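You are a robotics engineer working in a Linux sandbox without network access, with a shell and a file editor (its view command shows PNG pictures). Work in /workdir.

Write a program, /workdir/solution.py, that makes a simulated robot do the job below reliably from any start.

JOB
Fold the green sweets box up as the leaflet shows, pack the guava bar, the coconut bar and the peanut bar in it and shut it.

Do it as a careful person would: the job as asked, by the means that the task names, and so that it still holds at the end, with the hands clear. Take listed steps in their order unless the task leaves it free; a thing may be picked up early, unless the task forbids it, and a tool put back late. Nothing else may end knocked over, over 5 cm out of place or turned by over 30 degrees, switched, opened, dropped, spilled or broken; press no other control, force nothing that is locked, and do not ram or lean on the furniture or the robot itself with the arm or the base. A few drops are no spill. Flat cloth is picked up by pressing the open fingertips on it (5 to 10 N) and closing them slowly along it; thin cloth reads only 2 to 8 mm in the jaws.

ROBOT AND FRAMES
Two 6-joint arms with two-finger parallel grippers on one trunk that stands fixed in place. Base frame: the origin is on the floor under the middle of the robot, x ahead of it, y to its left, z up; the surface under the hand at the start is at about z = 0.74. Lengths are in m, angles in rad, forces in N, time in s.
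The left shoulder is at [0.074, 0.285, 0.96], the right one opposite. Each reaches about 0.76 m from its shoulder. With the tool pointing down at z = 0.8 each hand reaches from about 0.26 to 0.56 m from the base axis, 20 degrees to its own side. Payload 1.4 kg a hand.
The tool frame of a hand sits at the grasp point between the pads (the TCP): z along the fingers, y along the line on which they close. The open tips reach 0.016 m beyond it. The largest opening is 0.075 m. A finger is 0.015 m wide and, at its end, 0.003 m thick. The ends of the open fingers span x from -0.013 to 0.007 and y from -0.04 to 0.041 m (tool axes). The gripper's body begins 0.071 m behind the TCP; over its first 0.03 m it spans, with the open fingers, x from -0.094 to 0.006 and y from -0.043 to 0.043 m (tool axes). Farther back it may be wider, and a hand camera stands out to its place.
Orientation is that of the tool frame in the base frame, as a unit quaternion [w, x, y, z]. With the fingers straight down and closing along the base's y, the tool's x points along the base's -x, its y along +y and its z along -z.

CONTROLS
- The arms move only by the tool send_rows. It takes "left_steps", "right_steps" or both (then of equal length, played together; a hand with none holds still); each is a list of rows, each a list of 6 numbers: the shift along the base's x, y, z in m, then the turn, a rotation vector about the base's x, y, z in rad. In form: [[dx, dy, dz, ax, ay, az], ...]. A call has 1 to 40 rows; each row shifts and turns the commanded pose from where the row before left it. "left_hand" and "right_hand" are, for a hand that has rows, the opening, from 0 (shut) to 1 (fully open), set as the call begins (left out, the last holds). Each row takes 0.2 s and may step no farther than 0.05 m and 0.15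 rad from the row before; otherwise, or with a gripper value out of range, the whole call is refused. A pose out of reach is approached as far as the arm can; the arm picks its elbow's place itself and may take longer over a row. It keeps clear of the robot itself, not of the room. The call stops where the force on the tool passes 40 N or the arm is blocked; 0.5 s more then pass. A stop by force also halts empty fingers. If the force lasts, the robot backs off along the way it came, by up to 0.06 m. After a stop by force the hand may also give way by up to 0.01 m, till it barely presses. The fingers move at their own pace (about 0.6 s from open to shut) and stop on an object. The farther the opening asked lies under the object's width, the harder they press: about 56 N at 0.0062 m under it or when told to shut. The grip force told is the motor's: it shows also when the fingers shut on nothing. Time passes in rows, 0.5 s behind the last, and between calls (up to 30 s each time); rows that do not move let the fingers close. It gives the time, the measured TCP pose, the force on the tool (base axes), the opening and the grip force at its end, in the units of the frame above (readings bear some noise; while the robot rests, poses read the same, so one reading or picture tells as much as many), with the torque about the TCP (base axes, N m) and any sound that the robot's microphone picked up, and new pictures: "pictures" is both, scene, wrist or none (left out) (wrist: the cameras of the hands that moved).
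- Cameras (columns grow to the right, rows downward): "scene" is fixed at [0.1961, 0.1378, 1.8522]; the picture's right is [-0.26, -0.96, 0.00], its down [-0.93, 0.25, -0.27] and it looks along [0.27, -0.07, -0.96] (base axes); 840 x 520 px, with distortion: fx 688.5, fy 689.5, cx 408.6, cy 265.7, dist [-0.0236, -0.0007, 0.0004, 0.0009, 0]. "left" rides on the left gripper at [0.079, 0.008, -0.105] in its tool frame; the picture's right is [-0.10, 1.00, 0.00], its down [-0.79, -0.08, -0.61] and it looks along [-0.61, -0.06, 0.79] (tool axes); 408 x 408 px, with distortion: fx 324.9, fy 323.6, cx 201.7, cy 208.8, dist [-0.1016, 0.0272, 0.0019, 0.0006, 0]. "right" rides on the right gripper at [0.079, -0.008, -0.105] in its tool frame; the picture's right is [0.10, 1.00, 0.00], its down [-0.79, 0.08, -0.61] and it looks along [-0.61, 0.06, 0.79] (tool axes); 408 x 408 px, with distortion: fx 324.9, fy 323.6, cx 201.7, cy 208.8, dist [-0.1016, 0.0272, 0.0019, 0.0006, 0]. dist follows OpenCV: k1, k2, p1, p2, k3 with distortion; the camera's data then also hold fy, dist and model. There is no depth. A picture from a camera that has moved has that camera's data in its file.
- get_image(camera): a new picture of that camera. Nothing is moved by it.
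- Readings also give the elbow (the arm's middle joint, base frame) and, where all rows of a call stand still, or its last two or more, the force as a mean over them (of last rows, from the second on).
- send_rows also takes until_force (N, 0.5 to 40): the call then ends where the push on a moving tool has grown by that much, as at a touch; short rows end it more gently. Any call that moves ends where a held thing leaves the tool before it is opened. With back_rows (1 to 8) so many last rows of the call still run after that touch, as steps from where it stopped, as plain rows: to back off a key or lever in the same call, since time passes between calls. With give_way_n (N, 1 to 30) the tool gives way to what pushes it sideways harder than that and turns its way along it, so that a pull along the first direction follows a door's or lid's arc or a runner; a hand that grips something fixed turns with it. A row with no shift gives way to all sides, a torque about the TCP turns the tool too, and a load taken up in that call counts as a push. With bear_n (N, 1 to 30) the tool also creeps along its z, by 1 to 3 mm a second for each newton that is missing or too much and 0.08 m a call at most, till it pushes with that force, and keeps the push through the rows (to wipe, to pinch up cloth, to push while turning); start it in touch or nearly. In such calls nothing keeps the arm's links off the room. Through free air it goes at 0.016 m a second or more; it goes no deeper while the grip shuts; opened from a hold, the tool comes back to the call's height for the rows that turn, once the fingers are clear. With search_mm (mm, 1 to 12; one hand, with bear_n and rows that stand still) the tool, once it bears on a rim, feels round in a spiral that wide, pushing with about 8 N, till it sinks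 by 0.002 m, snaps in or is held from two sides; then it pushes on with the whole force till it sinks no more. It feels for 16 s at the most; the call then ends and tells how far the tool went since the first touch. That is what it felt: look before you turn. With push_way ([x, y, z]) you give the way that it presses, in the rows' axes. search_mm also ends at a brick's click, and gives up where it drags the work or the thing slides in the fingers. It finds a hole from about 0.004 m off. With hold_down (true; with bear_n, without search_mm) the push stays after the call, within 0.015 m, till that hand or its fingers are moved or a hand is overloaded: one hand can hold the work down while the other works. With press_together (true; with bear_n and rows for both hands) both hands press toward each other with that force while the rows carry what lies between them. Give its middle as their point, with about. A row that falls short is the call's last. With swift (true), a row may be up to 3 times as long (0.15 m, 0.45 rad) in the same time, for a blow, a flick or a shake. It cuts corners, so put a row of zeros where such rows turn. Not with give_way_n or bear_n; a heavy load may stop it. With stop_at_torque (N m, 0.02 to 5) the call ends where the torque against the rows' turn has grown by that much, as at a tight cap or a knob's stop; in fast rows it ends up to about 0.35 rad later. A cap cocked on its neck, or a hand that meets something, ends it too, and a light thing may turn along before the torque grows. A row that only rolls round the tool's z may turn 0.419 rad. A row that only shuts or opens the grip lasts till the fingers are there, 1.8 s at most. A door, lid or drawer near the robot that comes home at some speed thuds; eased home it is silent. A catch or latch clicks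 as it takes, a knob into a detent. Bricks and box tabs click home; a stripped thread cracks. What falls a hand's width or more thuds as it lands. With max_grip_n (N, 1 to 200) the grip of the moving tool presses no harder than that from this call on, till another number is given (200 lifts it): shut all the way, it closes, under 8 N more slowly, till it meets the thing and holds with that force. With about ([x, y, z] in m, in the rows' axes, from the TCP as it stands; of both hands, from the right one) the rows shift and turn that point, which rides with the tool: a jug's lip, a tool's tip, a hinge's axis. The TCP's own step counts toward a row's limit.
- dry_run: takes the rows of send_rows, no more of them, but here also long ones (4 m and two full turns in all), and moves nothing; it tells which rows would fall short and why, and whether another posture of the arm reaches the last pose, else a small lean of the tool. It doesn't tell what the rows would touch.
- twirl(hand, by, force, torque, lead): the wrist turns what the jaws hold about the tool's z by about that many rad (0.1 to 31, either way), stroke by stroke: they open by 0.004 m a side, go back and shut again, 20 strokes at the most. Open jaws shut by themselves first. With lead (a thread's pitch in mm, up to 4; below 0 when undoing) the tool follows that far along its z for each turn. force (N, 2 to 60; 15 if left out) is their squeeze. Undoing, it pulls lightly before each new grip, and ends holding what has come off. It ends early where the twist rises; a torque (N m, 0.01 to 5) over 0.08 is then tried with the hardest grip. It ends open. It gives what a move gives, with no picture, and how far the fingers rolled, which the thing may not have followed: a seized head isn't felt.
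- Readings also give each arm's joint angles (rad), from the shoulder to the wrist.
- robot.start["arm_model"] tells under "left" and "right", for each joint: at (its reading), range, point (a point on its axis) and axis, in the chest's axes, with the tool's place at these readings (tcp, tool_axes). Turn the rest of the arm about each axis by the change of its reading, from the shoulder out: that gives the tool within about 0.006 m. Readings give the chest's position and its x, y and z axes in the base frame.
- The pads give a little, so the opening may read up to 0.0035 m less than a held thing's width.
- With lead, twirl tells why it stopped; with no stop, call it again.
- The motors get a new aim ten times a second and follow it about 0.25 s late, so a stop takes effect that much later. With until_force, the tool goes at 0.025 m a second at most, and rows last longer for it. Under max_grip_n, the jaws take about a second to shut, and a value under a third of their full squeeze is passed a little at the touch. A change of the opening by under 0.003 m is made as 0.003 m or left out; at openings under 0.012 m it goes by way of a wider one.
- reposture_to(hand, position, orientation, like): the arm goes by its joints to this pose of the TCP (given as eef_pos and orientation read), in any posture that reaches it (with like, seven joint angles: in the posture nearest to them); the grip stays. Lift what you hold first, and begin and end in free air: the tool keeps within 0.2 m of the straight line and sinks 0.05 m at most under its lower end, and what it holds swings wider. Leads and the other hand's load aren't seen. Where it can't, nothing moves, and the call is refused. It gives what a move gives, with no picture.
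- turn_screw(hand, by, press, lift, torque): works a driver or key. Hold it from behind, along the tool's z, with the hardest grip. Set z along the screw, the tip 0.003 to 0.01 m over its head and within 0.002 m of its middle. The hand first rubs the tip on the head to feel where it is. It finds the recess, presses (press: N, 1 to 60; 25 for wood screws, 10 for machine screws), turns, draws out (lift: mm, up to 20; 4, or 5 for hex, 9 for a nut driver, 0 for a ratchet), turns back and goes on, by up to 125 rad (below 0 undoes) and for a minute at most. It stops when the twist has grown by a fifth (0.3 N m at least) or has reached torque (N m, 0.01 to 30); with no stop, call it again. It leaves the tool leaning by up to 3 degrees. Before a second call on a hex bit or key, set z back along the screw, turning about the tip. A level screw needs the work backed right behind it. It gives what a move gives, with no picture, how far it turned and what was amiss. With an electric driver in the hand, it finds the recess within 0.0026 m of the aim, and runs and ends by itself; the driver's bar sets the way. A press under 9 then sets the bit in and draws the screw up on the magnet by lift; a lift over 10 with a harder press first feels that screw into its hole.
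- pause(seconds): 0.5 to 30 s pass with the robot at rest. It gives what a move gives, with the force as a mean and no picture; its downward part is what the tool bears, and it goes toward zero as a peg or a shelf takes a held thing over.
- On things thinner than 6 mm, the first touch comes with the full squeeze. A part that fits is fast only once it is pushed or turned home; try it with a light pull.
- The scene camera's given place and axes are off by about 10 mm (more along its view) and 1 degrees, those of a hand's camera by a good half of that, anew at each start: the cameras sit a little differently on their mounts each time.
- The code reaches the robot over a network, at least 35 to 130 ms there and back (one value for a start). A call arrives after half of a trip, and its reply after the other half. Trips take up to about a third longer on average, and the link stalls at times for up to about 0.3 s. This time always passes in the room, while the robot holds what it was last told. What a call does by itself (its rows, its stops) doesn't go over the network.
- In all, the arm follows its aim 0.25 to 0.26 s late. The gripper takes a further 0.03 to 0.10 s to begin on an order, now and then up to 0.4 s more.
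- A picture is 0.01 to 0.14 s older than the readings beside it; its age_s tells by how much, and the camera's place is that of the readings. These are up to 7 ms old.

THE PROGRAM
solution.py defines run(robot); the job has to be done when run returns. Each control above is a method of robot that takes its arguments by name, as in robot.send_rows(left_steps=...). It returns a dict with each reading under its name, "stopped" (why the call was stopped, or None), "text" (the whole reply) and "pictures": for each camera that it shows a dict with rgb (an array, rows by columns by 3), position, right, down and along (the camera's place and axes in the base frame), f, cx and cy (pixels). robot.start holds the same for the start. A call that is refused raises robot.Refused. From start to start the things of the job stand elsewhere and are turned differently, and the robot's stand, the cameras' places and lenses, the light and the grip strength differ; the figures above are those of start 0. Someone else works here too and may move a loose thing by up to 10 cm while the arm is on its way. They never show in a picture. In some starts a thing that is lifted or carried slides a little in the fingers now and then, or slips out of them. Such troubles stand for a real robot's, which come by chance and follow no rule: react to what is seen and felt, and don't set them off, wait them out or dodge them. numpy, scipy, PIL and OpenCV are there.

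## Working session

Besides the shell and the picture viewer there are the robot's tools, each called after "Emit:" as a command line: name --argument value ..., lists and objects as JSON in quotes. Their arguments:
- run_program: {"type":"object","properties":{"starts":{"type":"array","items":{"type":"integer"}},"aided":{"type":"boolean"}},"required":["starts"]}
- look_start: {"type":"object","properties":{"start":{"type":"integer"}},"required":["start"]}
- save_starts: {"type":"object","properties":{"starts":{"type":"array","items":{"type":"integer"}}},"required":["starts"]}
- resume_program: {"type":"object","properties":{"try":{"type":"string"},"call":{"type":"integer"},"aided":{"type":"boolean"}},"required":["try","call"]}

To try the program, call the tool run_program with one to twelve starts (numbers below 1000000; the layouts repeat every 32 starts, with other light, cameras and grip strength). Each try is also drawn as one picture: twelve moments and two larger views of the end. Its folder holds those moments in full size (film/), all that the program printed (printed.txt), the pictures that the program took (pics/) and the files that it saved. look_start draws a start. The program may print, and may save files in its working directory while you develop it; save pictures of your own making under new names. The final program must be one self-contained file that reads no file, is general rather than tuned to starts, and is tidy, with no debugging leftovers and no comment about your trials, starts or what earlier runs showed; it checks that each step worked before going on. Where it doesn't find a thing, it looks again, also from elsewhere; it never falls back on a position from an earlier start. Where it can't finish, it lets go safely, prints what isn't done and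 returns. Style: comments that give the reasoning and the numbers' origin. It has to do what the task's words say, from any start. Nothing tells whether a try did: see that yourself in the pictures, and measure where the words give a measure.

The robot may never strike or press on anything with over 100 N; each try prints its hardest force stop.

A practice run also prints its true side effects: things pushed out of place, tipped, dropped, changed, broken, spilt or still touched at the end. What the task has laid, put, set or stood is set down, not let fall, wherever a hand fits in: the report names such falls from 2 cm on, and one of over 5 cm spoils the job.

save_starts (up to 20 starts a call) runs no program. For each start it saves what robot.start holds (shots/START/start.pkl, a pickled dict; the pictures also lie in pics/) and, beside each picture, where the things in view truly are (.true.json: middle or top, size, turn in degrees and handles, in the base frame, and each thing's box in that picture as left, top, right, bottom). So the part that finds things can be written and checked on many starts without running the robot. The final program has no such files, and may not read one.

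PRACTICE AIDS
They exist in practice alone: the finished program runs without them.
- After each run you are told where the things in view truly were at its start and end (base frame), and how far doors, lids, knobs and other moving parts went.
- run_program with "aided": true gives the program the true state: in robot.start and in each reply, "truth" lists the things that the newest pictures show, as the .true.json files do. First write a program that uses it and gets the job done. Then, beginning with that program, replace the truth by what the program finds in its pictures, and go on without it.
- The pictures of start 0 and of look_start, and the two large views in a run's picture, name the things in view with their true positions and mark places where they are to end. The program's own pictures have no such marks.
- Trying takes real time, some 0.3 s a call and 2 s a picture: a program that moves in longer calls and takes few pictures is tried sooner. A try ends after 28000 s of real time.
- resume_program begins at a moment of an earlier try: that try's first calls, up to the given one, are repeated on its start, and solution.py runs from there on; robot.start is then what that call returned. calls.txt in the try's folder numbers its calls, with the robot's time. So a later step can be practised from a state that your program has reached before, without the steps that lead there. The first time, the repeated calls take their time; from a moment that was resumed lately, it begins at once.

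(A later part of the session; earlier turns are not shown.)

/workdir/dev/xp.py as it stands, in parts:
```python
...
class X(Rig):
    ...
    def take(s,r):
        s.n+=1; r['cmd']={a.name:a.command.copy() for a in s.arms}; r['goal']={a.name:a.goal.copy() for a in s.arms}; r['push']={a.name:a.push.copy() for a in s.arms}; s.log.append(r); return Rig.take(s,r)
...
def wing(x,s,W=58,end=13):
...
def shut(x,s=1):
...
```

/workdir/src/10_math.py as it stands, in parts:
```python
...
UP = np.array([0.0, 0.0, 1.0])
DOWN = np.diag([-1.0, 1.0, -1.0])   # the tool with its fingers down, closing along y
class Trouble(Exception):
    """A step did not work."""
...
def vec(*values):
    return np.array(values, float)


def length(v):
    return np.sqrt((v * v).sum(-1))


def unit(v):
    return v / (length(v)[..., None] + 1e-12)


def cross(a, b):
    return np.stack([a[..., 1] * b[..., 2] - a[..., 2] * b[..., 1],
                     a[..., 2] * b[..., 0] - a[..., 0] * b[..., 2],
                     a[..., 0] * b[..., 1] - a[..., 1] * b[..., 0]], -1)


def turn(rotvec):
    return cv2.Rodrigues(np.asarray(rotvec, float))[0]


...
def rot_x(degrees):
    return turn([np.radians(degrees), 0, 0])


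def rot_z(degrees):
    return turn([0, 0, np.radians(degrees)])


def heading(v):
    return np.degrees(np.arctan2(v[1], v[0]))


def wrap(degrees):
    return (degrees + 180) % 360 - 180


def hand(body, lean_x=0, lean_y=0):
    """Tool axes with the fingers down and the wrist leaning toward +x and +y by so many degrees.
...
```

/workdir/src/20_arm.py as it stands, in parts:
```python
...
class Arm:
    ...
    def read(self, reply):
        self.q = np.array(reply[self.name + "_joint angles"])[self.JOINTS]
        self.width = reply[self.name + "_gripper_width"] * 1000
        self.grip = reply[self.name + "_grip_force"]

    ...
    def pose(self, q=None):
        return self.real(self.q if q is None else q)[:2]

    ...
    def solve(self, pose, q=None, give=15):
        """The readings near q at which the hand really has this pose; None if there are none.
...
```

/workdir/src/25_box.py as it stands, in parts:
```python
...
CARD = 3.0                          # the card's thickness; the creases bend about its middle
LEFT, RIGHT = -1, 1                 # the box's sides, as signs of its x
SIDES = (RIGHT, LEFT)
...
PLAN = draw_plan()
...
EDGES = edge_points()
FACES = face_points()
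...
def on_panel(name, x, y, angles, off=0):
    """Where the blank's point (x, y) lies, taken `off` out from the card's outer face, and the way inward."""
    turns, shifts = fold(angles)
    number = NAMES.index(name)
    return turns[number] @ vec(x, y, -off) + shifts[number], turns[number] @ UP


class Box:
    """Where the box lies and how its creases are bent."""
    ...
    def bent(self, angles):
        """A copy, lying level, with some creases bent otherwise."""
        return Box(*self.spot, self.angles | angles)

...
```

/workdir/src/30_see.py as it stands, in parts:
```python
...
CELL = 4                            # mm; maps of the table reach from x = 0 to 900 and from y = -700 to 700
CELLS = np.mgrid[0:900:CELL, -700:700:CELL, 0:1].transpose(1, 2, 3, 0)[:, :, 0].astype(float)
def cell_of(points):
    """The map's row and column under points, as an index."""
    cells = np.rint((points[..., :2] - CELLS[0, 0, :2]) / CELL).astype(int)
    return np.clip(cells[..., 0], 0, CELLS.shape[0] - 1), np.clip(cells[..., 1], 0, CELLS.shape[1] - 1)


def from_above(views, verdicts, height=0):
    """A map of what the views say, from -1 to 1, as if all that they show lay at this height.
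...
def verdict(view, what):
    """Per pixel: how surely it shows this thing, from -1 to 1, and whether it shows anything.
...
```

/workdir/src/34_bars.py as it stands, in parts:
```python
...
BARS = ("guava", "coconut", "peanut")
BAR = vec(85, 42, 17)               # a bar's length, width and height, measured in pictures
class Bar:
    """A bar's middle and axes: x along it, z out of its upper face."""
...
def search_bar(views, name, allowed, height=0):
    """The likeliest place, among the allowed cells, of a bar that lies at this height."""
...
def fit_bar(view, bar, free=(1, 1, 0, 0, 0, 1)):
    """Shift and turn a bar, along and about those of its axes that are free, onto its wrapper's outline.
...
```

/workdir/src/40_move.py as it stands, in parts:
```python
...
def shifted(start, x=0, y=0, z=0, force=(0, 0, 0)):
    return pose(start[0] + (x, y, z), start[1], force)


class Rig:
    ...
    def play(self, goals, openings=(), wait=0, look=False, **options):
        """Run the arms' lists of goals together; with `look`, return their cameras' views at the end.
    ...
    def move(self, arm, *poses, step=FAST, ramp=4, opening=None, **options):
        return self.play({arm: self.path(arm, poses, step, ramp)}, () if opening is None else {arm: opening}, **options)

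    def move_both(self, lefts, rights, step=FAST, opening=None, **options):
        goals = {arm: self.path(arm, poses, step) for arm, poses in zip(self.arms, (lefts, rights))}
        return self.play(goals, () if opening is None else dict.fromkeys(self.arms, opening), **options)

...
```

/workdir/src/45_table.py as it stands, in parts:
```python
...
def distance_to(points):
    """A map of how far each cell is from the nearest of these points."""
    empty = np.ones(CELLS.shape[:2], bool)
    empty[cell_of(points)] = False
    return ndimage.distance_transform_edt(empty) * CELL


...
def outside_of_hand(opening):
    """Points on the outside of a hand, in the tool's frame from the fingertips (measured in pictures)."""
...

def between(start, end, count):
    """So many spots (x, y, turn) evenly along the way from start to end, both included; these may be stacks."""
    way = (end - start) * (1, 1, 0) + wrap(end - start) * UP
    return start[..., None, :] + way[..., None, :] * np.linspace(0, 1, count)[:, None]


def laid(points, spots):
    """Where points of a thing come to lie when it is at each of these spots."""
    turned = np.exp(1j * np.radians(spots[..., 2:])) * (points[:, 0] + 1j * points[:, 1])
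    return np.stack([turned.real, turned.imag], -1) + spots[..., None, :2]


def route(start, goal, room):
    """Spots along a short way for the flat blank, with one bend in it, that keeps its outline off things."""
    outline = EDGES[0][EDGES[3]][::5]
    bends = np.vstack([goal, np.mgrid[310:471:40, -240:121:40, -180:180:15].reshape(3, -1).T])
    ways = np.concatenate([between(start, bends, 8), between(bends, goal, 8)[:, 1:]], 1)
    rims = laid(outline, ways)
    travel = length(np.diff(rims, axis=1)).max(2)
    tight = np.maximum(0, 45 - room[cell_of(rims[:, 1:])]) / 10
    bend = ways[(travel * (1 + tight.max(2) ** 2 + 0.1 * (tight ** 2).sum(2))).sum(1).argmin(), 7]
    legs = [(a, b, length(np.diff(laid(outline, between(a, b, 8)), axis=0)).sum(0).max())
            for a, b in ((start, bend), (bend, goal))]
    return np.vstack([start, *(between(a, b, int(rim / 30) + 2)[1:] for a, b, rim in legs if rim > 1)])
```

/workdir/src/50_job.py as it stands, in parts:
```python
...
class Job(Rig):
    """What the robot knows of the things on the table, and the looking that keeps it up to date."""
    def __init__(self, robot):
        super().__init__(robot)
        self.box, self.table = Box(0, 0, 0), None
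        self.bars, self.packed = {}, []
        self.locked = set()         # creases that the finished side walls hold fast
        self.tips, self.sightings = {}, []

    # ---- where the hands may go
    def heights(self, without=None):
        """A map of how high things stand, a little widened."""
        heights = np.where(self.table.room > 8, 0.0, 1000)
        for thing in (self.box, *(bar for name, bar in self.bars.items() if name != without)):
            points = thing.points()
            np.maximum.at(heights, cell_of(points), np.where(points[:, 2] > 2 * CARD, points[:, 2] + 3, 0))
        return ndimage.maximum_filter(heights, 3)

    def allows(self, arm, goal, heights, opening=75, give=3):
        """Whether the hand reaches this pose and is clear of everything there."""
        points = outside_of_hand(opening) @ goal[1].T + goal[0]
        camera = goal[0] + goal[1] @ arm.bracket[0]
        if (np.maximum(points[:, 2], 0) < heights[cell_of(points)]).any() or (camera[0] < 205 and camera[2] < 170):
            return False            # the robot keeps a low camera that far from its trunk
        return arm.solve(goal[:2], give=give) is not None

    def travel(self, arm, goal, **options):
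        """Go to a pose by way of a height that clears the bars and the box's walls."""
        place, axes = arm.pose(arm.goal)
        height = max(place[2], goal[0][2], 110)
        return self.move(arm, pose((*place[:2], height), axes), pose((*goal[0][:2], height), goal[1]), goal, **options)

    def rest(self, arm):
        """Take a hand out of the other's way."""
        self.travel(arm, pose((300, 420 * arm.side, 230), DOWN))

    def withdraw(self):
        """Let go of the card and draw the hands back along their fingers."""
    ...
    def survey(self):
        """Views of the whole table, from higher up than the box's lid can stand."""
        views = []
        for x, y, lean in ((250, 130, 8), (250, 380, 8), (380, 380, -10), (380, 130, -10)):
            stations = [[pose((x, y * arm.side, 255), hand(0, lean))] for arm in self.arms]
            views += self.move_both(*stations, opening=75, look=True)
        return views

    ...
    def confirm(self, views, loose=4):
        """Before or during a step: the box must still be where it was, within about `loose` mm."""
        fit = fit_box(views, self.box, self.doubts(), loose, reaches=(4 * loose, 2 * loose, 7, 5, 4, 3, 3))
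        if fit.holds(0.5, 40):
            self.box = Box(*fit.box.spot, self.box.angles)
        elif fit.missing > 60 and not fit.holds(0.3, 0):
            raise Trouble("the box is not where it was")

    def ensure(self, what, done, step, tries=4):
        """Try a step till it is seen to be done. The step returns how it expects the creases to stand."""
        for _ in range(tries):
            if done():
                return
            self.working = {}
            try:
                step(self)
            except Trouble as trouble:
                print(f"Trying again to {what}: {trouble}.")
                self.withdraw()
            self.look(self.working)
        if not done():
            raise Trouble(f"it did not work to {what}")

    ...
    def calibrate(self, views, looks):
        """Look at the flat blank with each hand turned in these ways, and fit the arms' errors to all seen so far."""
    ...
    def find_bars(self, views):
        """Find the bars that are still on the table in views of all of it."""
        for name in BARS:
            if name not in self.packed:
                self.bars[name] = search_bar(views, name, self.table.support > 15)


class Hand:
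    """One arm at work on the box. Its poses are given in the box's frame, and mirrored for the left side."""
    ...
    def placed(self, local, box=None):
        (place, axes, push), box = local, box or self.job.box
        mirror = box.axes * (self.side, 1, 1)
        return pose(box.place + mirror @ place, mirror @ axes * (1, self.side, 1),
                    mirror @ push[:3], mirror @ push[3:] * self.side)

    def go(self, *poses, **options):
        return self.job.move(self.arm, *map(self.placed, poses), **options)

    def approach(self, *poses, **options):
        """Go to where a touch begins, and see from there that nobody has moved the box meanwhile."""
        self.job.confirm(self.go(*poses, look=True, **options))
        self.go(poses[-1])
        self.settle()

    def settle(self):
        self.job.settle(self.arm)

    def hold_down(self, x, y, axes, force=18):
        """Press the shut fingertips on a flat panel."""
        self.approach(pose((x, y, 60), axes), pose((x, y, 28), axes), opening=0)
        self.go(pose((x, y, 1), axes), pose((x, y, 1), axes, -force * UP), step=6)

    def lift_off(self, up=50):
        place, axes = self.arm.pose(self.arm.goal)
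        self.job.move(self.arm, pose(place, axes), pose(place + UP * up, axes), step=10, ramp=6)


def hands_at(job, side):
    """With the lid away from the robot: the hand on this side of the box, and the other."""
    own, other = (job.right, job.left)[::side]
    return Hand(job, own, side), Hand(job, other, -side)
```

```bash
cd /workdir; python - <<'E'
import re
p='src/45_table.py'; s=open(p).read()
i=s.index('def route(')
s=s[:i]+'''def outline_of(box):
    """Some points of the box's cut edges, in its own frame."""
    return Box(0, 0, 0, box.angles).edges()[EDGES[3]][::5]


def route(box, goal, room):
    """Spots along a short way for the box, with one bend in it, that keeps its outline off things."""
    start, outline = box.spot, outline_of(box)
    bends = np.vstack([goal, np.mgrid[310:471:40, -240:121:40, -180:180:15].reshape(3, -1).T])
    ways = np.concatenate([between(start, bends, 8), between(bends, goal, 8)[:, 1:]], 1)
    rims = laid(outline, ways)
    travel = length(np.diff(rims, axis=1)).max(2)
    tight = np.maximum(0, 45 - room[cell_of(rims[:, 1:])]) / 10
    bend = ways[(travel * (1 + tight.max(2) ** 2 + 0.1 * (tight ** 2).sum(2))).sum(1).argmin(), 7]
    legs = [(a, b, length(np.diff(laid(outline, between(a, b, 8)), axis=0)).sum(0).max())
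            for a, b in ((start, bend), (bend, goal))]
    spots = np.vstack([start, *(between(a, b, int(rim / 30) + 2)[1:] for a, b, rim in legs if rim > 1)])
    spots[:, 2] = np.unwrap(spots[:, 2], period=360)
    return spots


'''
open(p,'w').write(s)

p='src/50_job.py'; s=open(p).read()
a=s.index('    def allows('); b=s.index('    def rest(')
s=s[:a]+'''    def allows(self, arm, goal, heights, opening=75, give=3):
        """Whether the hand reaches this pose and is clear of everything there."""
        camera = goal[0] + goal[1] @ arm.bracket[0]
        if camera[0] < np.interp(camera[2], (100, 125, 250), (205, 170, 100)):
            return False            # the robot keeps a low camera that far ahead of its body
        return too_low(goal, heights, opening) <= 0 and arm.solve(goal[:2], give=give) is not None

    def travel(self, arm, goal, **options):
        """Go to a pose by way of a height that clears the bars and the box."""
        place, axes = arm.pose(arm.goal)
        heights = ndimage.maximum_filter(self.heights(), 7)
        heights[heights == UNKNOWN] = 0
        way = np.linspace(place, goal[0], 12) * (1, 1, 0)
        needed = max(too_low(pose(point, turned), heights) for point in way for turned in (axes, goal[1]))
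        height = max(place[2], goal[0][2], min(needed + 25, 265), 60)
        over = pose((*place[:2], height), axes), pose((*goal[0][:2], height), goal[1])
        return self.move(arm, *over, goal, **options)

'''+s[b:]
s=s.replace("heights = np.where(self.table.room > 8, 0.0, 1000)","heights = np.where(self.table.room > 8, 0, UNKNOWN)")
s=s.replace('''        self.travel(arm, pose((300, 420 * arm.side, 230), DOWN))''','''        goal = pose((300, 420 * arm.side, 230), DOWN)
        if length(arm.pose(arm.goal)[0] - goal[0]) > 20:
            self.travel(arm, goal)''')
s=s.replace('''"""Try a step till it is seen to be done. The step returns how it expects the creases to stand."""''',
 '''"""Try a step till it is seen to be done. The step notes in `working` how its creases are to stand."""''')
s=s.replace('''        self.tips, self.sightings = {}, []
''','''        self.working = {}           # the creases that the present step bends, and their expected angles
        self.tips, self.sightings = {}, []
''')
a=s.index('    def approach(');
s=s[:a]+'''    def approach(self, *poses, **options):
        """Go to where a touch begins, and see from there that nobody has moved the box meanwhile."""
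        self.job.confirm(self.go(*poses, look=True, **options))
        self.go(poses[-1])
        self.settle()

    def settle(self):
        self.job.settle(self.arm)

    def hold_down(self, x, y, axes, force=18):
        """Press the shut fingertips on a flat panel."""
        self.approach(pose((x, y, 90), axes), pose((x, y, 28), axes), opening=0)
        self.go(pose((x, y, 1), axes), pose((x, y, 1), axes, -force * UP), step=6)

    def lift_off(self, up=50):
        place, axes = self.arm.pose(self.arm.goal)
        self.job.move(self.arm, pose(place, axes), pose(place + UP * up, axes), step=10, ramp=6)

    def pinch(self, local, opening):
        """Come in along the fingers, with them on either side of an upright panel, and shut them on it."""
        place, axes, _ = local
        self.job.travel(self.arm, self.placed(pose(place - axes[:, 2] * 130, axes)), opening=opening)
        self.approach(pose(place - axes[:, 2] * 70, axes))
        self.go(local, step=15)
        self.settle()
        self.go(local, opening=0, wait=3)
        if not 0.5 < self.arm.width < 3 * CARD:
            raise Trouble("the fingers missed the card")

    def pinch_front(self, x, lean=45):
        """Take the front wall by its upper third, and set it upright."""
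        axes = hand(180, lean)
        y = on_panel("front", x, -56.6 - 42, self.job.box.angles, -CARD / 2)[0][1]
        self.pinch(pose((x, y, 42), axes), 45)
        self.go(pose((x, -57, 42), axes), step=6)

    def press(self, force):
        """Stay where the hand is, and push down with this force."""
        self.job.move(self.arm, pose(*self.arm.pose(self.arm.goal), -force * UP), ramp=6)

    def let_go(self, opening=30):
        place, axes = self.arm.pose(self.arm.goal)
        self.press(0)
        self.job.move(self.arm, opening=opening, wait=2)
        self.job.move(self.arm, pose(place - axes[:, 2] * 70, axes), step=15)
        self.job.move(self.arm, pose(place - axes[:, 2] * 130, axes))


def hands_at(job, side):
    """With the lid away from the robot: the hand on this side of the box, and the other."""
    own, other = (job.right, job.left)[::side]
    return Hand(job, own, side), Hand(job, other, -side)


'''
open(p,'w').write(s)

p='src/45_table.py'; s=open(p).read()
s=s.replace('''def between(start''','''UNKNOWN = 1000.0                    # the height given to all that is neither bare table nor the box or a bar


def too_low(goal, heights, opening=75):
    """By how much a hand at this pose would have to rise to clear a map of heights."""
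    points = outside_of_hand(opening) @ goal[1].T + goal[0]
    return (heights[cell_of(points)] - np.maximum(points[:, 2], 0)).max()


def between(start''')
open(p,'w').write(s)
E
cat > src/60_handle.py <<'E'
# ---------------------------------------------------------------- handling the bars

PACKING_LEAN = 32                   # toward the camera: that swings the gripper's body clear of the standing lid
OPEN = 68                           # leaves 13 mm on either side of a bar
LOW = 28                            # a bar is carried just over the others, so it falls little if it slips


def grip(spot, lean, height=0):
    """The pose that holds a bar across its width, when it lies at this spot and height."""
    # The fingers end 3.5 mm over the ground; their low corner is 7 mm from their middle.
    return pose((*spot[:2], height + 3.5 + 7 * np.sin(np.radians(lean))), rot_z(spot[2]) @ hand(0, -lean))


def way_to_grip(job, name, leans):
    """An arm, a lean and the bar's spot, turned end for end if need be, for a grip that is free; or None."""
    bar, heights = job.bars[name], job.heights(without=name)
    near = job.left if bar.place[1] > job.box.place[1] else job.right
    for arm in (near, job.other(near)) if len(leans) > 1 else (near,):
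        plane = heading(bar.place - arm.points[0])
        spots = sorted((bar.spot, bar.spot + 180 * UP), key=lambda spot: abs(wrap(spot[2] - plane)))
        for lean in leans:
            for spot in spots:
                if all(job.allows(arm, grip(spot, lean, height), heights, OPEN) for height in (0, 60)):
                    return arm, lean, spot
    return None


def see_bar(job, name, view):
    """Update a bar's place from a view from close by. Returns whether it shows clearly."""
    near = (length(CELLS - job.bars[name].place) < 160) & (job.table.support > 10)
    bar, clear, edges = fit_bar(view, search_bar([view], name, near))
    if clear > 0.4 and edges >= 2:
        job.bars[name] = bar
    return clear > 0.4 and edges >= 3


def pick_up(job, name, leans):
    """Take a bar a little off the table. Returns the arm, its lean and the bar's spot."""
    for attempt in range(6):
        way = way_to_grip(job, name, leans)
        if way is None:
            raise Trouble(f"there is no way to grip the {name} bar")
        arm, lean, aim = way
        job.rest(job.other(arm))
        view, = job.travel(arm, grip(aim, lean, 60), opening=OPEN, max_grip_n=200, look=True)
        if not see_bar(job, name, view) and (attempt % 2 or length((job.bars[name].spot - aim)[:2]) < 1):
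            job.rest(arm)
            job.find_bars(job.survey())
            continue
        spot = job.bars[name].spot
        spot[2] = aim[2] + wrap(2 * (spot[2] - aim[2])) / 2
        if length((spot - aim)[:2]) < 20 and abs(spot[2] - aim[2]) < 12:
            break
    else:
        raise Trouble(f"the {name} bar is not to be seen")
    job.move(arm, grip(spot, lean, 28), step=15)
    job.settle(arm)
    job.move(arm, grip(spot, lean), step=12)
    job.move(arm, opening=0, max_grip_n=5, wait=8)          # soft sweets dent from 7 N on
    arm.carries = name
    check_grip(arm)
    job.move(arm, grip(spot, lean, LOW), step=10)
    check_grip(arm)
    return arm, lean, spot


def check_grip(arm):
    if abs(arm.width - BAR[1]) > 5:
        raise Trouble(f"the {arm.carries} bar is not in the fingers")


def carry(job, arm, lean, start, goal):
    """Take the held bar to another spot, as low as the way allows, turning evenly or else early or late."""
    heights, shares = job.heights(without=arm.carries), np.linspace(0, 1, 13)[1:, None]
    outline = Bar("", np.zeros(3), np.eye(3)).points()
    plane = heading(goal - arm.points[0])
    way = goal - (*start[:2], plane + wrap(start[2] - plane))       # the wrist cannot turn round behind
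    for height in (LOW, 80, 130):
        for pace in (1, 0.4, 2.5):
            spots = goal - way * (1 - shares ** (1, 1, pace))
            poses = [grip(spot, lean, height) for spot in spots]
            if (heights[cell_of(laid(outline, spots))] % UNKNOWN).max() < height - 5 and \
                    all(job.allows(arm, step, heights % UNKNOWN, BAR[1], give=8) for step in poses):
                views = job.move(arm, grip(start, lean, height), *poses, step=20, look=True)
                check_grip(arm)
                return views[0]
    put_down(job, arm, grip(start, lean))
    raise Trouble("there is no way to carry the bar")


def put_down(job, arm, goal, opening=58):
    job.move(arm, shifted(goal, z=12), step=15)
    job.settle(arm)
    job.move(arm, shifted(goal, z=-1.5), step=5)
    check_grip(arm)
    arm.carries = None
    job.move(arm, opening=opening, wait=3)
    job.move(arm, shifted(goal, z=70), step=20, max_grip_n=200)


def park(job, name, needed):
    """Lay a bar down off the needed part of the table, pointing at the robot, where it is easy to take."""
    arm, lean, start = pick_up(job, name, (0, 16, PACKING_LEAN))
    others = [bar.points() for other, bar in job.bars.items() if other != name]
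    room = np.minimum(np.minimum(needed, job.table.support - 10), distance_to(np.vstack(others)) - 25)
    spots = np.mgrid[360:501:20, 260:501:15, 0:1].reshape(3, -1).T * vec(1, arm.side, 1)
    tightest = room[cell_of(laid(Bar("", np.zeros(3), np.eye(3)).points(), spots))].min(1)
    goal = spots[(np.minimum(tightest, 30) - length(spots) / 30).argmax()]
    carry(job, arm, lean, start, goal)
    put_down(job, arm, grip(goal, lean))
    job.bars[name] = Bar(name, vec(*goal[:2], BAR[2] / 2), rot_z(goal[2]))


E
cat > src/62_arrange.py <<'E'
# ---------------------------------------------------------------- arranging the table

# The front and back walls are raised with the blank lying crosswise, the lid to the right, so that each
# wall faces one arm. For the rest the lid points away from the robot, and each side faces one arm.
CROSSWISE = vec(390, 20, -183)
LENGTHWISE = vec(420, -20, -90)


def choose_stations(job):
    """Shift both places of work toward the robot or its right, if things stand near them."""
    outline = outline_of(Box(0, 0, 0))
    swept = np.vstack([laid(outline, CROSSWISE),
                       *laid(outline[outline[:, 1] < 175], between(CROSSWISE, LENGTHWISE, 8))])
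    shifts = np.mgrid[-40:1:10, -60:1:20].reshape(2, -1).T
    tight = np.maximum(0, 35 - job.table.room[cell_of(swept + shifts[:, None])].min(1))
    shift = vec(*shifts[(tight + length(shifts) / 10).argmin()], 0)
    job.crosswise, job.lengthwise = CROSSWISE + shift, LENGTHWISE + shift


def needed_room(job, spots=None):
    """A map of the distance from all that the blank and the low parts of the hands will pass over.

    spots: the way that the flat blank has still to go; None when the walls are up.
    """
    def lane(x, y, spot):
        return laid(np.mgrid[x[0]:x[1]:8, y[0]:y[1]:8].reshape(2, -1).T, spot)

    flat, points = Box(0, 0, 0).points(), [lane((-290, 291), (-70, 71), job.lengthwise),
                                           lane((-190, 191), (-130, 131), job.lengthwise)]
    if spots is not None:
        points += [*laid(flat, spots), lane((-100, 41), (-190, 401), job.crosswise), laid(flat, job.crosswise),
                   *laid(flat[flat[:, 1] < 120], between(job.crosswise, job.lengthwise, 12))]
    return distance_to(np.vstack(points))


def bars_in_the_way(job, needed):
    return [name for name, bar in job.bars.items() if needed[cell_of(bar.points())].min() < 12]


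def make_room(job, needed):
    """Move aside the bars that lie in the way."""
    for name in sorted(job.bars, key=lambda name: -abs(job.bars[name].place[1])):
        job.ensure(f"move the {name} bar aside", lambda: name not in bars_in_the_way(job, needed),
                   lambda job: park(job, name, needed), after=job.look_for_bars)


def is_at(job, spot, distance=15, degrees=6):
    return length((job.box.spot - spot)[:2]) < distance and abs(wrap(job.box.spot[2] - spot[2])) < degrees


def slide_blank(job):
    """Slide the flat blank a stretch toward its crosswise place, with a fingertip of each hand on it."""
    spots = route(job.box, job.crosswise, job.table.room)
    make_room(job, needed_room(job, spots))
    # The hands get in each other's way beyond 70 degrees. The soft arms lag by about 5 mm and 4 degrees.
    spots = spots[:sum(np.ptp(spots[:count + 1, 2]) <= 70 for count in range(len(spots)))]
    spots = np.vstack([spots, spots[-1] + np.clip(spots[-1] - spots[-2], (-4, -4, -4), (4, 4, 4))])
    inner = FACES[0][ndimage.distance_transform_edt(PLAN >= 0)[tuple((FACES[0][:, 1::-1] * 2 + 600).astype(int).T)] > 30]
    tracks, press, friction = laid(inner, spots), 7, 0.45
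    stages = []
    for arm in job.arms:
        ideal = np.c_[np.clip(spots[:, 0] + 10, 370, 440), spots[:, 1] + 105 * arm.side]
        track = tracks[:, length(tracks - ideal[:, None]).max(0).argmin()]
        track = np.c_[track, np.full(len(track), CARD - 1)]
        axes = hand(-10 * arm.side, -np.clip((track[:, 0].max() - 420) / 5, 0, 25), 20 * arm.side)
        pulls = unit(np.gradient(track, axis=0)) * friction * press - press * UP
        first, last = pose(track[0], axes), pose(track[-1], axes)
        stages.append(([shifted(first, z=70), shifted(first, z=30)], [first, shifted(first, force=-press * UP)],
                       [pose(point, axes, pull) for point, pull in zip(track, pulls)]
                       + [shifted(last, force=-press * UP), last, shifted(last, z=60)]))
    above, down, along = zip(*stages)
    job.confirm(job.move_both(*above, opening=0, look=True), loose=8)
    job.move_both(*down, step=6)
    job.play(job.in_step(along, 14))
    job.box = Box(*spots[-2])


def carry_box(job):
    """Take the box by its front wall to its lengthwise place."""
    holder, spots = Hand(job, job.right), route(job.box, job.lengthwise, job.table.room)
    job.rest(job.left)
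    holder.pinch_front(20, lean=20)
    held = pose((20, -57, 42), hand(180, 20))
    poses = [holder.placed(shifted(held, z=2), Box(*spot)) for spot in spots]
    job.move(job.right, *poses, shifted(poses[-1], z=-2), step=15)
    job.box = Box(*spots[-1], job.box.angles)
    holder.let_go()


E
cat > src/70_fold.py <<'E'
# ---------------------------------------------------------------- folding
#
# A crease springs back to about 0.64 of its greatest bend less 10 degrees, and friction holds it within
# 19 degrees of that. So a panel stays upright once it has been bent to about 150 degrees.

def pry(job, arm, crease, x, edge, pitch):
    """Lift the free edge of a flat panel far enough for a fingertip to get under it later.

    One open finger stands on the next panel and holds it down. The other one, on the table, closes on
    the card's cut edge, and takes it along as the hand rocks over on the first.
    """
    job.working = {crease: 17}
    worker, out = Hand(job, arm), vec(0, np.sign(edge), 0)
    heel, upright = vec(x, edge, CARD) - out * 70, hand(180, pitch)

    def rocked(angle, up=-1, force=28, share=0.75):
        """`share` of the force rests on the standing finger."""
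        tilt = turn(cross(out, UP) * np.radians(angle))
        half = tilt @ out * 37.5
        return pose(heel + half + UP * up, tilt @ upright, -force * UP, cross(half * (2 * share - 1), force * UP))

    flat, top = -2.3, 38            # at first the outer finger is lower by the card's thickness
    worker.approach(rocked(flat, 80, 0), rocked(flat, 30, 0), opening=75)
    worker.go(rocked(flat, 6, 0), step=8)
    worker.settle()
    worker.go(rocked(flat, force=0), rocked(flat), step=6)
    worker.go(opening=60, max_grip_n=14, wait=7)
    if arm.width < 64:
        raise Trouble("the finger missed the card's edge")
    worker.go(rocked(flat, share=1), *(rocked(angle, share=1.1) for angle in np.linspace(5, top, 4)), step=5)
    worker.go(rocked(top, force=14, share=1), opening=75, max_grip_n=200, wait=1)
    worker.go(rocked(top, 0, 0), rocked(0.7 * top, 15, 0), rocked(0, 60, 0), step=15, ramp=7)


def raise_walls(job):
    """Bend the front wall far inward and keep it there, which holds the blank while the back wall follows."""
    now, job.working = job.box.angles, {"front": 88, "back": 82, "lid": 0, "tuck": 18}
    left, right = Hand(job, job.left), Hand(job, job.right)

    def at(x, y, z, lean):
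        return pose((x, y, z), hand(180, 0, lean))

    def against(panel, x, y, angles, lean, force=0, off=2):
        place, inward = on_panel(panel, x, y, angles, off)
        return pose((*place[:2], max(place[2], 3)), hand(180, 0, lean), inward * force)

    def on_front(angle, out=42, lean=-45, force=3):
        return against("front", 30, -56.6 - out, {"front": angle}, lean, force)

    def on_back(angle, out, lean, force, lid=0):
        return against("lid" if lid else "back", 0, 56.6 + out, {"back": angle, "lid": lid}, lean, force)

    right.hold_down(0, 35, hand(180, 0, 35), 20)
    left.approach(at(30, -135, 90, -45), at(30, -135, 50, -45), opening=0)
    left.go(at(30, -132, 8, -45), step=15)
    left.go(at(30, -130, 1.5, -45), at(30, -100, 1.5, -45), step=6)
    left.go(*(on_front(angle, 45) for angle in (20, 35, 50, 70, 90)), *map(on_front, (110, 130, 150, 165)),
            on_front(175, 35, -52, 10), step=10)
    if job.left.pose()[0][2] < 11:
        raise Trouble("the front wall did not come along")
    job.box = job.box.bent({"front": 148})
    right.lift_off(40)

    # The fingertip gets under the tuck flap, carries it up with lid and back wall, and slides down to that wall.
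    beyond = against("tuck", 0, 298, now, 52, off=16)
    right.approach(at(0, 200, beyond[0][2] + 65, 40), shifted(beyond, z=32))
    right.go(beyond, step=15)
    right.go(against("tuck", 0, 290, now, 52, off=18), against("tuck", 0, 272, now, 52, off=12), step=4)
    rising = ((3, 3, 9), (10, 8, 6), (20, 12, 3), (30, 14, 2), (45, 15, 2), (60, 15, 2), (75, 15, 2))
    right.go(*(against("tuck", 0, 272, {"back": back, "lid": lid, "tuck": 22}, 52, 1, off)
               for back, lid, off in rising if back > now["back"]), step=15)
    right.go(on_back(80, 160, 52, 1.4, lid=13), on_back(85, 100, 52, 2.2, lid=10), on_back(90, 50, 50, 4.4), step=15)
    right.go(on_back(105, 50, 45, 4.4), on_back(120, 50, 40, 4.4), on_back(133, 50, 30, 6), step=10)
    left.go(on_front(175, 35, -47, 10), step=8)             # leaning less, it leaves the lid more room
    right.go(on_back(140, 52, 25, 10), on_back(150, 52, 20, 15), step=8, wait=25)
    right.go(on_back(140, 52, 25, 5), on_back(125, 52, 35, 1), on_back(100, 52, 45, 0), on_back(70, 52, 58, 0), step=12)
    right.go(at(0, 180, 90, 50), at(0, 260, 150, 20))
    left.go(on_front(145, force=4), *(on_front(angle, force=0) for angle in (120, 95, 70)), at(30, -110, 80, -40), step=12)


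# For an ear's angle: how to turn the hand (body, leans) so that it keeps clear of the walls, the lid and its wing.
EAR_HANDS = {"front ear": np.array([(0, 30, 10, -10), (45, 30, 15, -5), (90, 32, 15, 0), (120, 35, 12, 0),
                                    (165, 35, 10, 0)]),
             "back ear": np.array([(-35, 70, 38, 0), (0, 65, 38, 0), (30, 50, 36, -5), (60, 35, 33, -12),
                                   (90, 22, 25, -20), (120, 18, 10, -22), (165, 18, 0, -25)])}


def ears_to_fold(job, side):
    return [ear for ear in EAR_HANDS if job.box.angles[ear, side] < 68]


def fold_ears(job, side):
    """Swing the ears of one side inward with a fingertip, while the other hand holds the other side down."""
    worker, holder = hands_at(job, side)
    job.working = {(ear, side): 90 for ear in EAR_HANDS} | {wall: job.box.angles[wall] - 8 for wall in ("front", "back")}

    def on_ear(ear, angle, off=5, force=0, out=38):
        y = (56.6 + 24) * (1 if ear == "back ear" else -1)
        place, inward = on_panel((ear, RIGHT), 79.8 + out, y, job.box.angles | {(ear, RIGHT): angle}, off)
        angles, *turns = EAR_HANDS[ear].T
        return pose(place, hand(*(np.interp(angle, angles, column) for column in turns)), inward * force)

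    holder.hold_down(125, -8, hand(150, 30, -12))
    for ear in ears_to_fold(job, side):
        outside = on_ear(ear, -25, 12, out=75)
        worker.approach(shifted(outside, x=20, z=85), outside, step=25, opening=0)
        worker.go(on_ear(ear, -25, 12), step=25)
        worker.go(*(on_ear(ear, angle, force=1.5) for angle in (-15, 0, 20, 45, 70, 90, 110, 130, 145, 158)),
                  step=10, wait=15)
        clear = on_ear(ear, 45, 10, out=70)
        worker.go(on_ear(ear, 140, force=1), on_ear(ear, 115), on_ear(ear, 90, 8), on_ear(ear, 60, 10), clear, step=15)
        worker.go(shifted(clear, x=50, z=65))
    holder.lift_off(60)


def straighten_front(job):
    """Push the front wall upright again, so that its ears lie level."""
    job.working = {"front": 89}
    worker, axes = Hand(job, job.left, LEFT), hand(150, 0, -28)
    worker.approach(pose((100, -100, 110), axes), pose((45, -95, 50), axes), opening=0)
    worker.go(pose((45, -52, 42), axes), step=8)
    worker.go(pose((45, -90, 50), axes), pose((100, -100, 110), axes))


def pinch_back_ear(holder):
    """Take the back ear, swung 18 degrees outward to pass the front ear, and set the back wall upright by it."""
    def on_ear(back):
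        place = on_panel(("back ear", RIGHT), 79.8 + 38, 56.6 + 29, {"back": back, ("back ear", RIGHT): 72}, -CARD / 2)[0]
        return pose(place, rot_x(back - 90) @ rot_z(18) @ hand(90, 0, -43))

    holder.pinch(on_ear(holder.job.box.angles["back"]), 45)
    holder.go(on_ear(90), step=5)
    holder.job.box = holder.job.box.bent({"back": 90, ("back ear", holder.side): 72})


def roll_side(job, side):
    """Raise a side, roll it over the ears and down inside, and press its tabs into the floor's slots."""
    worker, holder = hands_at(job, side)
    job.working = {("outer", side): 90, ("top", side): 90, ("inner", side): 90, "back": 90, "front": 90}

    def on_inner(outer, top, inner, leans, opening=0, out=None, force=1.2):
        """The inner finger on the inner wall, `out` from its crease, or with its flank under the wall's edge."""
        slant = np.radians(max(0, 106 - leans[0] - outer - top - inner))
        angles = {("outer", RIGHT): outer, ("top", RIGHT): top, ("inner", RIGHT): inner}
        place, inward = on_panel(("inner", RIGHT), 152.9 + (out or 61.7 - 25 * np.cos(slant)), -8, angles,
                                 2 + 25 * np.sin(slant))
        axes = hand(90, *leans)
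        return pose(place + axes[:, 1] * np.sign(axes[0, 1]) * opening / 2, axes,
                    inward * force * (1 if inward[0] < 0 else UP))

    # The holder lifts the box a moment, to let a fingertip get under the flat side.
    if job.locked:
        holder.pinch_front(28)
        lift, tilt = 22, 0
    else:
        pinch_back_ear(holder)
        lift, tilt = 40, 15         # held by a corner, the box droops
    place, axes = holder.arm.pose(holder.arm.goal)
    low = hand(90, 48, -10)
    worker.go(pose((255, -8, 110), low), pose((255, -8, 60), low), pose((238, -8, 8), low), opening=0)
    job.move(holder.arm, pose(place + UP * lift, turn(-job.box.axes[:, 0] * np.radians(tilt)) @ axes), step=10)
    worker.go(pose((200, -8, 4), low), step=7)
    job.confirm(job.move(holder.arm, pose(place, axes), pose(place, axes, -12 * UP), step=8, wait=1, look=True))

    worker.go(on_inner(12, 4, 4, (48, -10)), on_inner(25, 8, 8, (48, -12)), step=8)
    worker.go(on_inner(40, 10, 8, (48, -15)), on_inner(56, 10, 8, (42, -20)), step=14)
    # The fingers open: the outer one backs the outer wall while the inner one bends the rest over and down.
    worker.go(on_inner(60, 10, 8, (42, -20), 58), opening=58, step=12)
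    worker.go(on_inner(78, 10, 8, (35, -25), 58), on_inner(90, 12, 8, (28, -30), 58, force=2),
              on_inner(90, 38, 10, (18, -33), 58, force=3.5), step=12)
    worker.go(on_inner(90, 62, 14, (8, -30), 58, 38, 3.5), on_inner(90, 66, 36, (4, -28), 58, 41, 3), step=9)
    worker.go(on_inner(90, 70, 55, (2, -28), 50, 45, 3), opening=50, step=8)
    worker.go(on_inner(90, 78, 64, (0, -28), 42, 50, 2), opening=42, step=8)
    astride, job.heard = hand(90, 0, -28), ""
    worker.go(pose((72, -3, 10), astride), opening=36, step=6)
    worker.go(pose((79, -3, 10), astride), opening=0, wait=4)
    if not 2 * CARD < worker.arm.width < 5 * CARD:
        raise Trouble("the side wall did not fold double")
    worker.go(pose((80, -3, 10), astride), opening=35, wait=2)
    worker.go(pose((80, -42, 90), astride), step=15)

    pressing = hand(90, 48, -27)
    for y, force in ((-15, 13), (20, 15), (-30, 15)):
        top = pose((69, y, 66), pressing)
        worker.go(shifted(top, z=16), opening=0, step=15)
        worker.go(top, shifted(top, force=-force * UP), step=6, wait=1)
        if job.heard.count("click") >= 2:
            break
        worker.go(top, ramp=8)
    else:
        raise Trouble("the side wall's tabs did not click")
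    holder.let_go(24)
    worker.go(top, shifted(top, 21, -15, 45), step=15)
    job.lock(side)


def fold_wing(job, side):
    """Swing a wing of the standing lid inward, and squeeze it against the lid to set its crease."""
    worker, holder = hands_at(job, side)
    job.working = {("wing", side): 88, "lid": 0}

    def on_wing(angle, out, lid, body, force=0, off=3):
        """The front finger on the wing; the other stays behind the lid, and backs it."""
        place, inward = on_panel(("wing", RIGHT), 72.1 + out, 171.4, {"back": 90, "lid": lid, ("wing", RIGHT): angle}, off)
        return pose(place + rot_z(body) @ vec(0, 29, 0), rot_z(body) @ hand(0, 50), inward * force)

    def astride(opening, inward=40):
        return pose(on_panel("lid", 72.1 - inward, 171.4, {"back": 90, "lid": -2}, 2)[0] - (0, opening / 2, 0), hand(0, 50))

    holder.pinch_front(10)
    holder.press(12)
    outside = on_wing(0, 70, -4, 15, off=18)
    worker.approach(pose((175, 0, 130), outside[1]), pose((165, outside[0][1] - 10, 110), outside[1]), opening=58, step=25)
    worker.go(on_wing(0, 44, -4, 15, off=14), step=25)
    worker.settle()
    worker.go(on_wing(0, 44, -2, 15), on_wing(20, 44, 10, 15, 1.5), on_wing(45, 40, 11, 10, 2), on_wing(70, 37, 6, 3, 2.5),
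              on_wing(90, 35, 0, 0, 2.5), on_wing(110, 35, -3, 0, 2.5), on_wing(125, 36, -4, 0, 2.5), step=10)
    for opening, wait in ((30, 1), (13, 4), (28, 1)):
        worker.go(astride(opening), opening=opening, step=10, wait=wait)
    worker.go(astride(28, 10), astride(28, -20), step=8)
    worker.go(pose((170, 50, 130), outside[1]), pose((175, 0, 130), outside[1]))
    holder.let_go()


def shut_lid(job):
    """Bend the tuck flap down, hold it bent between the fingers while the lid swings over, and press it home."""
    job.working = {"lid": 90, "tuck": 88}
    worker = Hand(job, job.right)

    def fingers(place, finger, opening, pitch, force=(0, 0, 0)):
        """The front (-1) or the rear (1) fingertip at this place, with the fingers pitched backward."""
        return pose(place - rot_x(pitch) @ vec(0, finger * opening / 2, 0), rot_x(pitch) @ hand(180, 22), force)

    def on_tuck(lid, tuck, opening, pitch, out=34, force=0):
        place, inward = on_panel("tuck", 0, 229.1 + out, {"back": 90, "lid": lid, "tuck": tuck}, 1)
        return fingers(place, -1, opening, pitch, inward * force)

    def on_lid(lid, opening, pitch, force=2):
        place, inward = on_panel("lid", 0, 193, {"back": 90, "lid": lid}, 1)
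        return fingers(place, 1, opening, pitch, inward * force)

    # The flap stands nearly upright, so it is the front finger's flank that starts it by its edge.
    behind = fingers(vec(0, 70, 217), -1, 60, 38)
    worker.approach(pose((170, 0, 250), behind[1]), shifted(behind, x=110, z=25), opening=60, step=25)
    worker.go(shifted(behind, z=25), behind, step=20)
    worker.go(fingers(vec(0, 24, 194), -1, 60, 38), fingers(vec(0, 10, 191), -1, 60, 25), step=8)
    worker.go(on_tuck(15, 82, 60, 8, 38, 3), on_tuck(22, 98, 60, 5, 36, 3), step=8)
    worker.go(on_tuck(30, 113, 44, 5, force=2), opening=44, step=8)
    worker.go(on_tuck(32, 113, 40, 5), opening=40, step=8)
    worker.go(on_tuck(42, 113, 40, 11), on_tuck(52, 113, 40, 20), step=8)
    worker.go(on_tuck(60, 113, 40, 27), on_tuck(67, 113, 40, 33), step=6)
    # The flap's edge is now behind the front wall.
    worker.go(on_lid(69, 50, 20), opening=50, step=6)
    worker.go(on_lid(78, 60, 8), on_lid(90, 60, 0), on_lid(90, 60, 0, 8), opening=60, step=6)
    worker.go(*(on_lid(lid, 60, 0, 0) for lid in (90, 84, 70)), step=4)
    worker.go(pose((40, -60, 140), hand(180, 22)))


E
cat > src/75_pack.py <<'E'
# ---------------------------------------------------------------- packing

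def look_into_box(job, arm, name):
    """See from over the front wall whether this bar lies in the box, and note it."""
    worker = Hand(job, arm)
    view, = job.travel(arm, worker.placed(pose((0, -60, 110), hand(90, 0, -12))), opening=75, look=True)
    inside = (np.abs((CELLS - job.box.place) @ job.box.axes)[..., :2] < (75, 55)).all(2)
    area = (from_above([view], [verdict(view, name)], CARD + 1.5 * BAR[2])[inside] > 0.4).sum() * CELL ** 2
    if area > BAR[0] * BAR[1] / 5:
        job.packed.append(name)
        del job.bars[name]


def pack(job, name):
    """Lay a bar in the box: the first two side by side, with room for a finger between them, the third on top."""
    if way_to_grip(job, name, (PACKING_LEAN,)) is None:
        park(job, name, needed_room(job))
    arm, lean, start = pick_up(job, name, (PACKING_LEAN,))
    x, height = ((-27, CARD), (27, CARD), (0, CARD + BAR[2]))[len(job.packed)]

    def spot(x, y):
        return job.box.spot + job.box.axes @ vec(x, y, 90)

    beside, over = spot(-150 * arm.side, -15), 80           # the walls are 64 mm high
    carry(job, arm, lean, start, beside)
    views = job.move(arm, grip(beside, lean, over), step=20, look=True)
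    job.move(arm, grip(spot(x, -15), lean, over), grip(spot(x, -3), lean, over - 8), step=20)
    job.settle(arm)
    put_down(job, arm, grip(spot(x, 2), lean, height), opening=50)
    look_into_box(job, arm, name)


E
cat > src/90_run.py <<'E'
# ---------------------------------------------------------------- the job

def prepare(job):
    """Find everything, make room, lay the blank crosswise and calibrate the arms there."""
    job.retry("find the blank", job.get_bearings)
    choose_stations(job)
    job.ensure("lay the blank crosswise", lambda: is_at(job, job.crosswise), slide_blank, tries=9)
    job.retry("calibrate the arms", lambda: job.calibrate(job.look_for_bars(), job.LOOKS))
    make_room(job, needed_room(job, job.box.spot[None]))


def stands(job, *creases, least=70):
    return all(least < job.box.angles[crease] < 115 for crease in creases)


def fold_walls(job):
    for _ in range(3):
        for arm, crease, x, edge, pitch in ((job.left, "front", 35, -119.4, 12), (job.right, "tuck", 0, 286.3, 0)):
            job.ensure(f"lift the {crease}'s edge", lambda: job.box.angles[crease] > 11,
                       lambda job: pry(job, arm, crease, x, edge, pitch))
        job.attempt("raise the walls", raise_walls)
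        if stands(job, "front", "back", least=55):
            return
    raise Trouble("it did not work to raise the walls")


def ensure_lengthwise(job, what, done, step):
    """Like `ensure`, for steps that need the box within reach of both hands and the lid pointing away."""
    def in_place(job):
        job.ensure("set the box straight", lambda: is_at(job, job.lengthwise, 25, 9), carry_box)
        step(job)

    job.ensure(what, done, in_place)


def fold_sides(job):
    job.look_for_bars()
    make_room(job, needed_room(job))
    for side in SIDES:
        ensure_lengthwise(job, "fold the ears in", lambda: not ears_to_fold(job, side), lambda job: fold_ears(job, side))
    if job.box.angles["front"] < 84:
        job.attempt("straighten the front wall", straighten_front)
    for side in SIDES:
        ensure_lengthwise(job, "fold a side wall", lambda: ("outer", side) in job.locked, lambda job: roll_side(job, side))


def pack_bars(job):
    for name in BARS:
        ensure_lengthwise(job, f"pack the {name} bar", lambda: name in job.packed, lambda job: pack(job, name))


def shut_box(job):
    for side in SIDES:
        ensure_lengthwise(job, "fold a wing in", lambda: stands(job, ("wing", side), least=78),
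                          lambda job: fold_wing(job, side))
    ensure_lengthwise(job, "shut the lid", lambda: stands(job, "lid", "tuck", least=83), shut_lid)


def run(robot):
    job = Job(robot)
    steps = [("lay the blank ready", prepare), ("raise the front and back walls", fold_walls),
             ("fold the side walls", fold_sides), ("pack the bars", pack_bars), ("shut the box", shut_box)]
    for number, (_, step) in enumerate(steps):
        try:
            step(job)
        except Trouble as trouble:
            job.withdraw()
            print(f"Stopped: {trouble}. Not done: {'; '.join(what for what, _ in steps[number:])}.")
            return
    print("The box is folded, packed and shut.")
E
```

```text
(no output)
```

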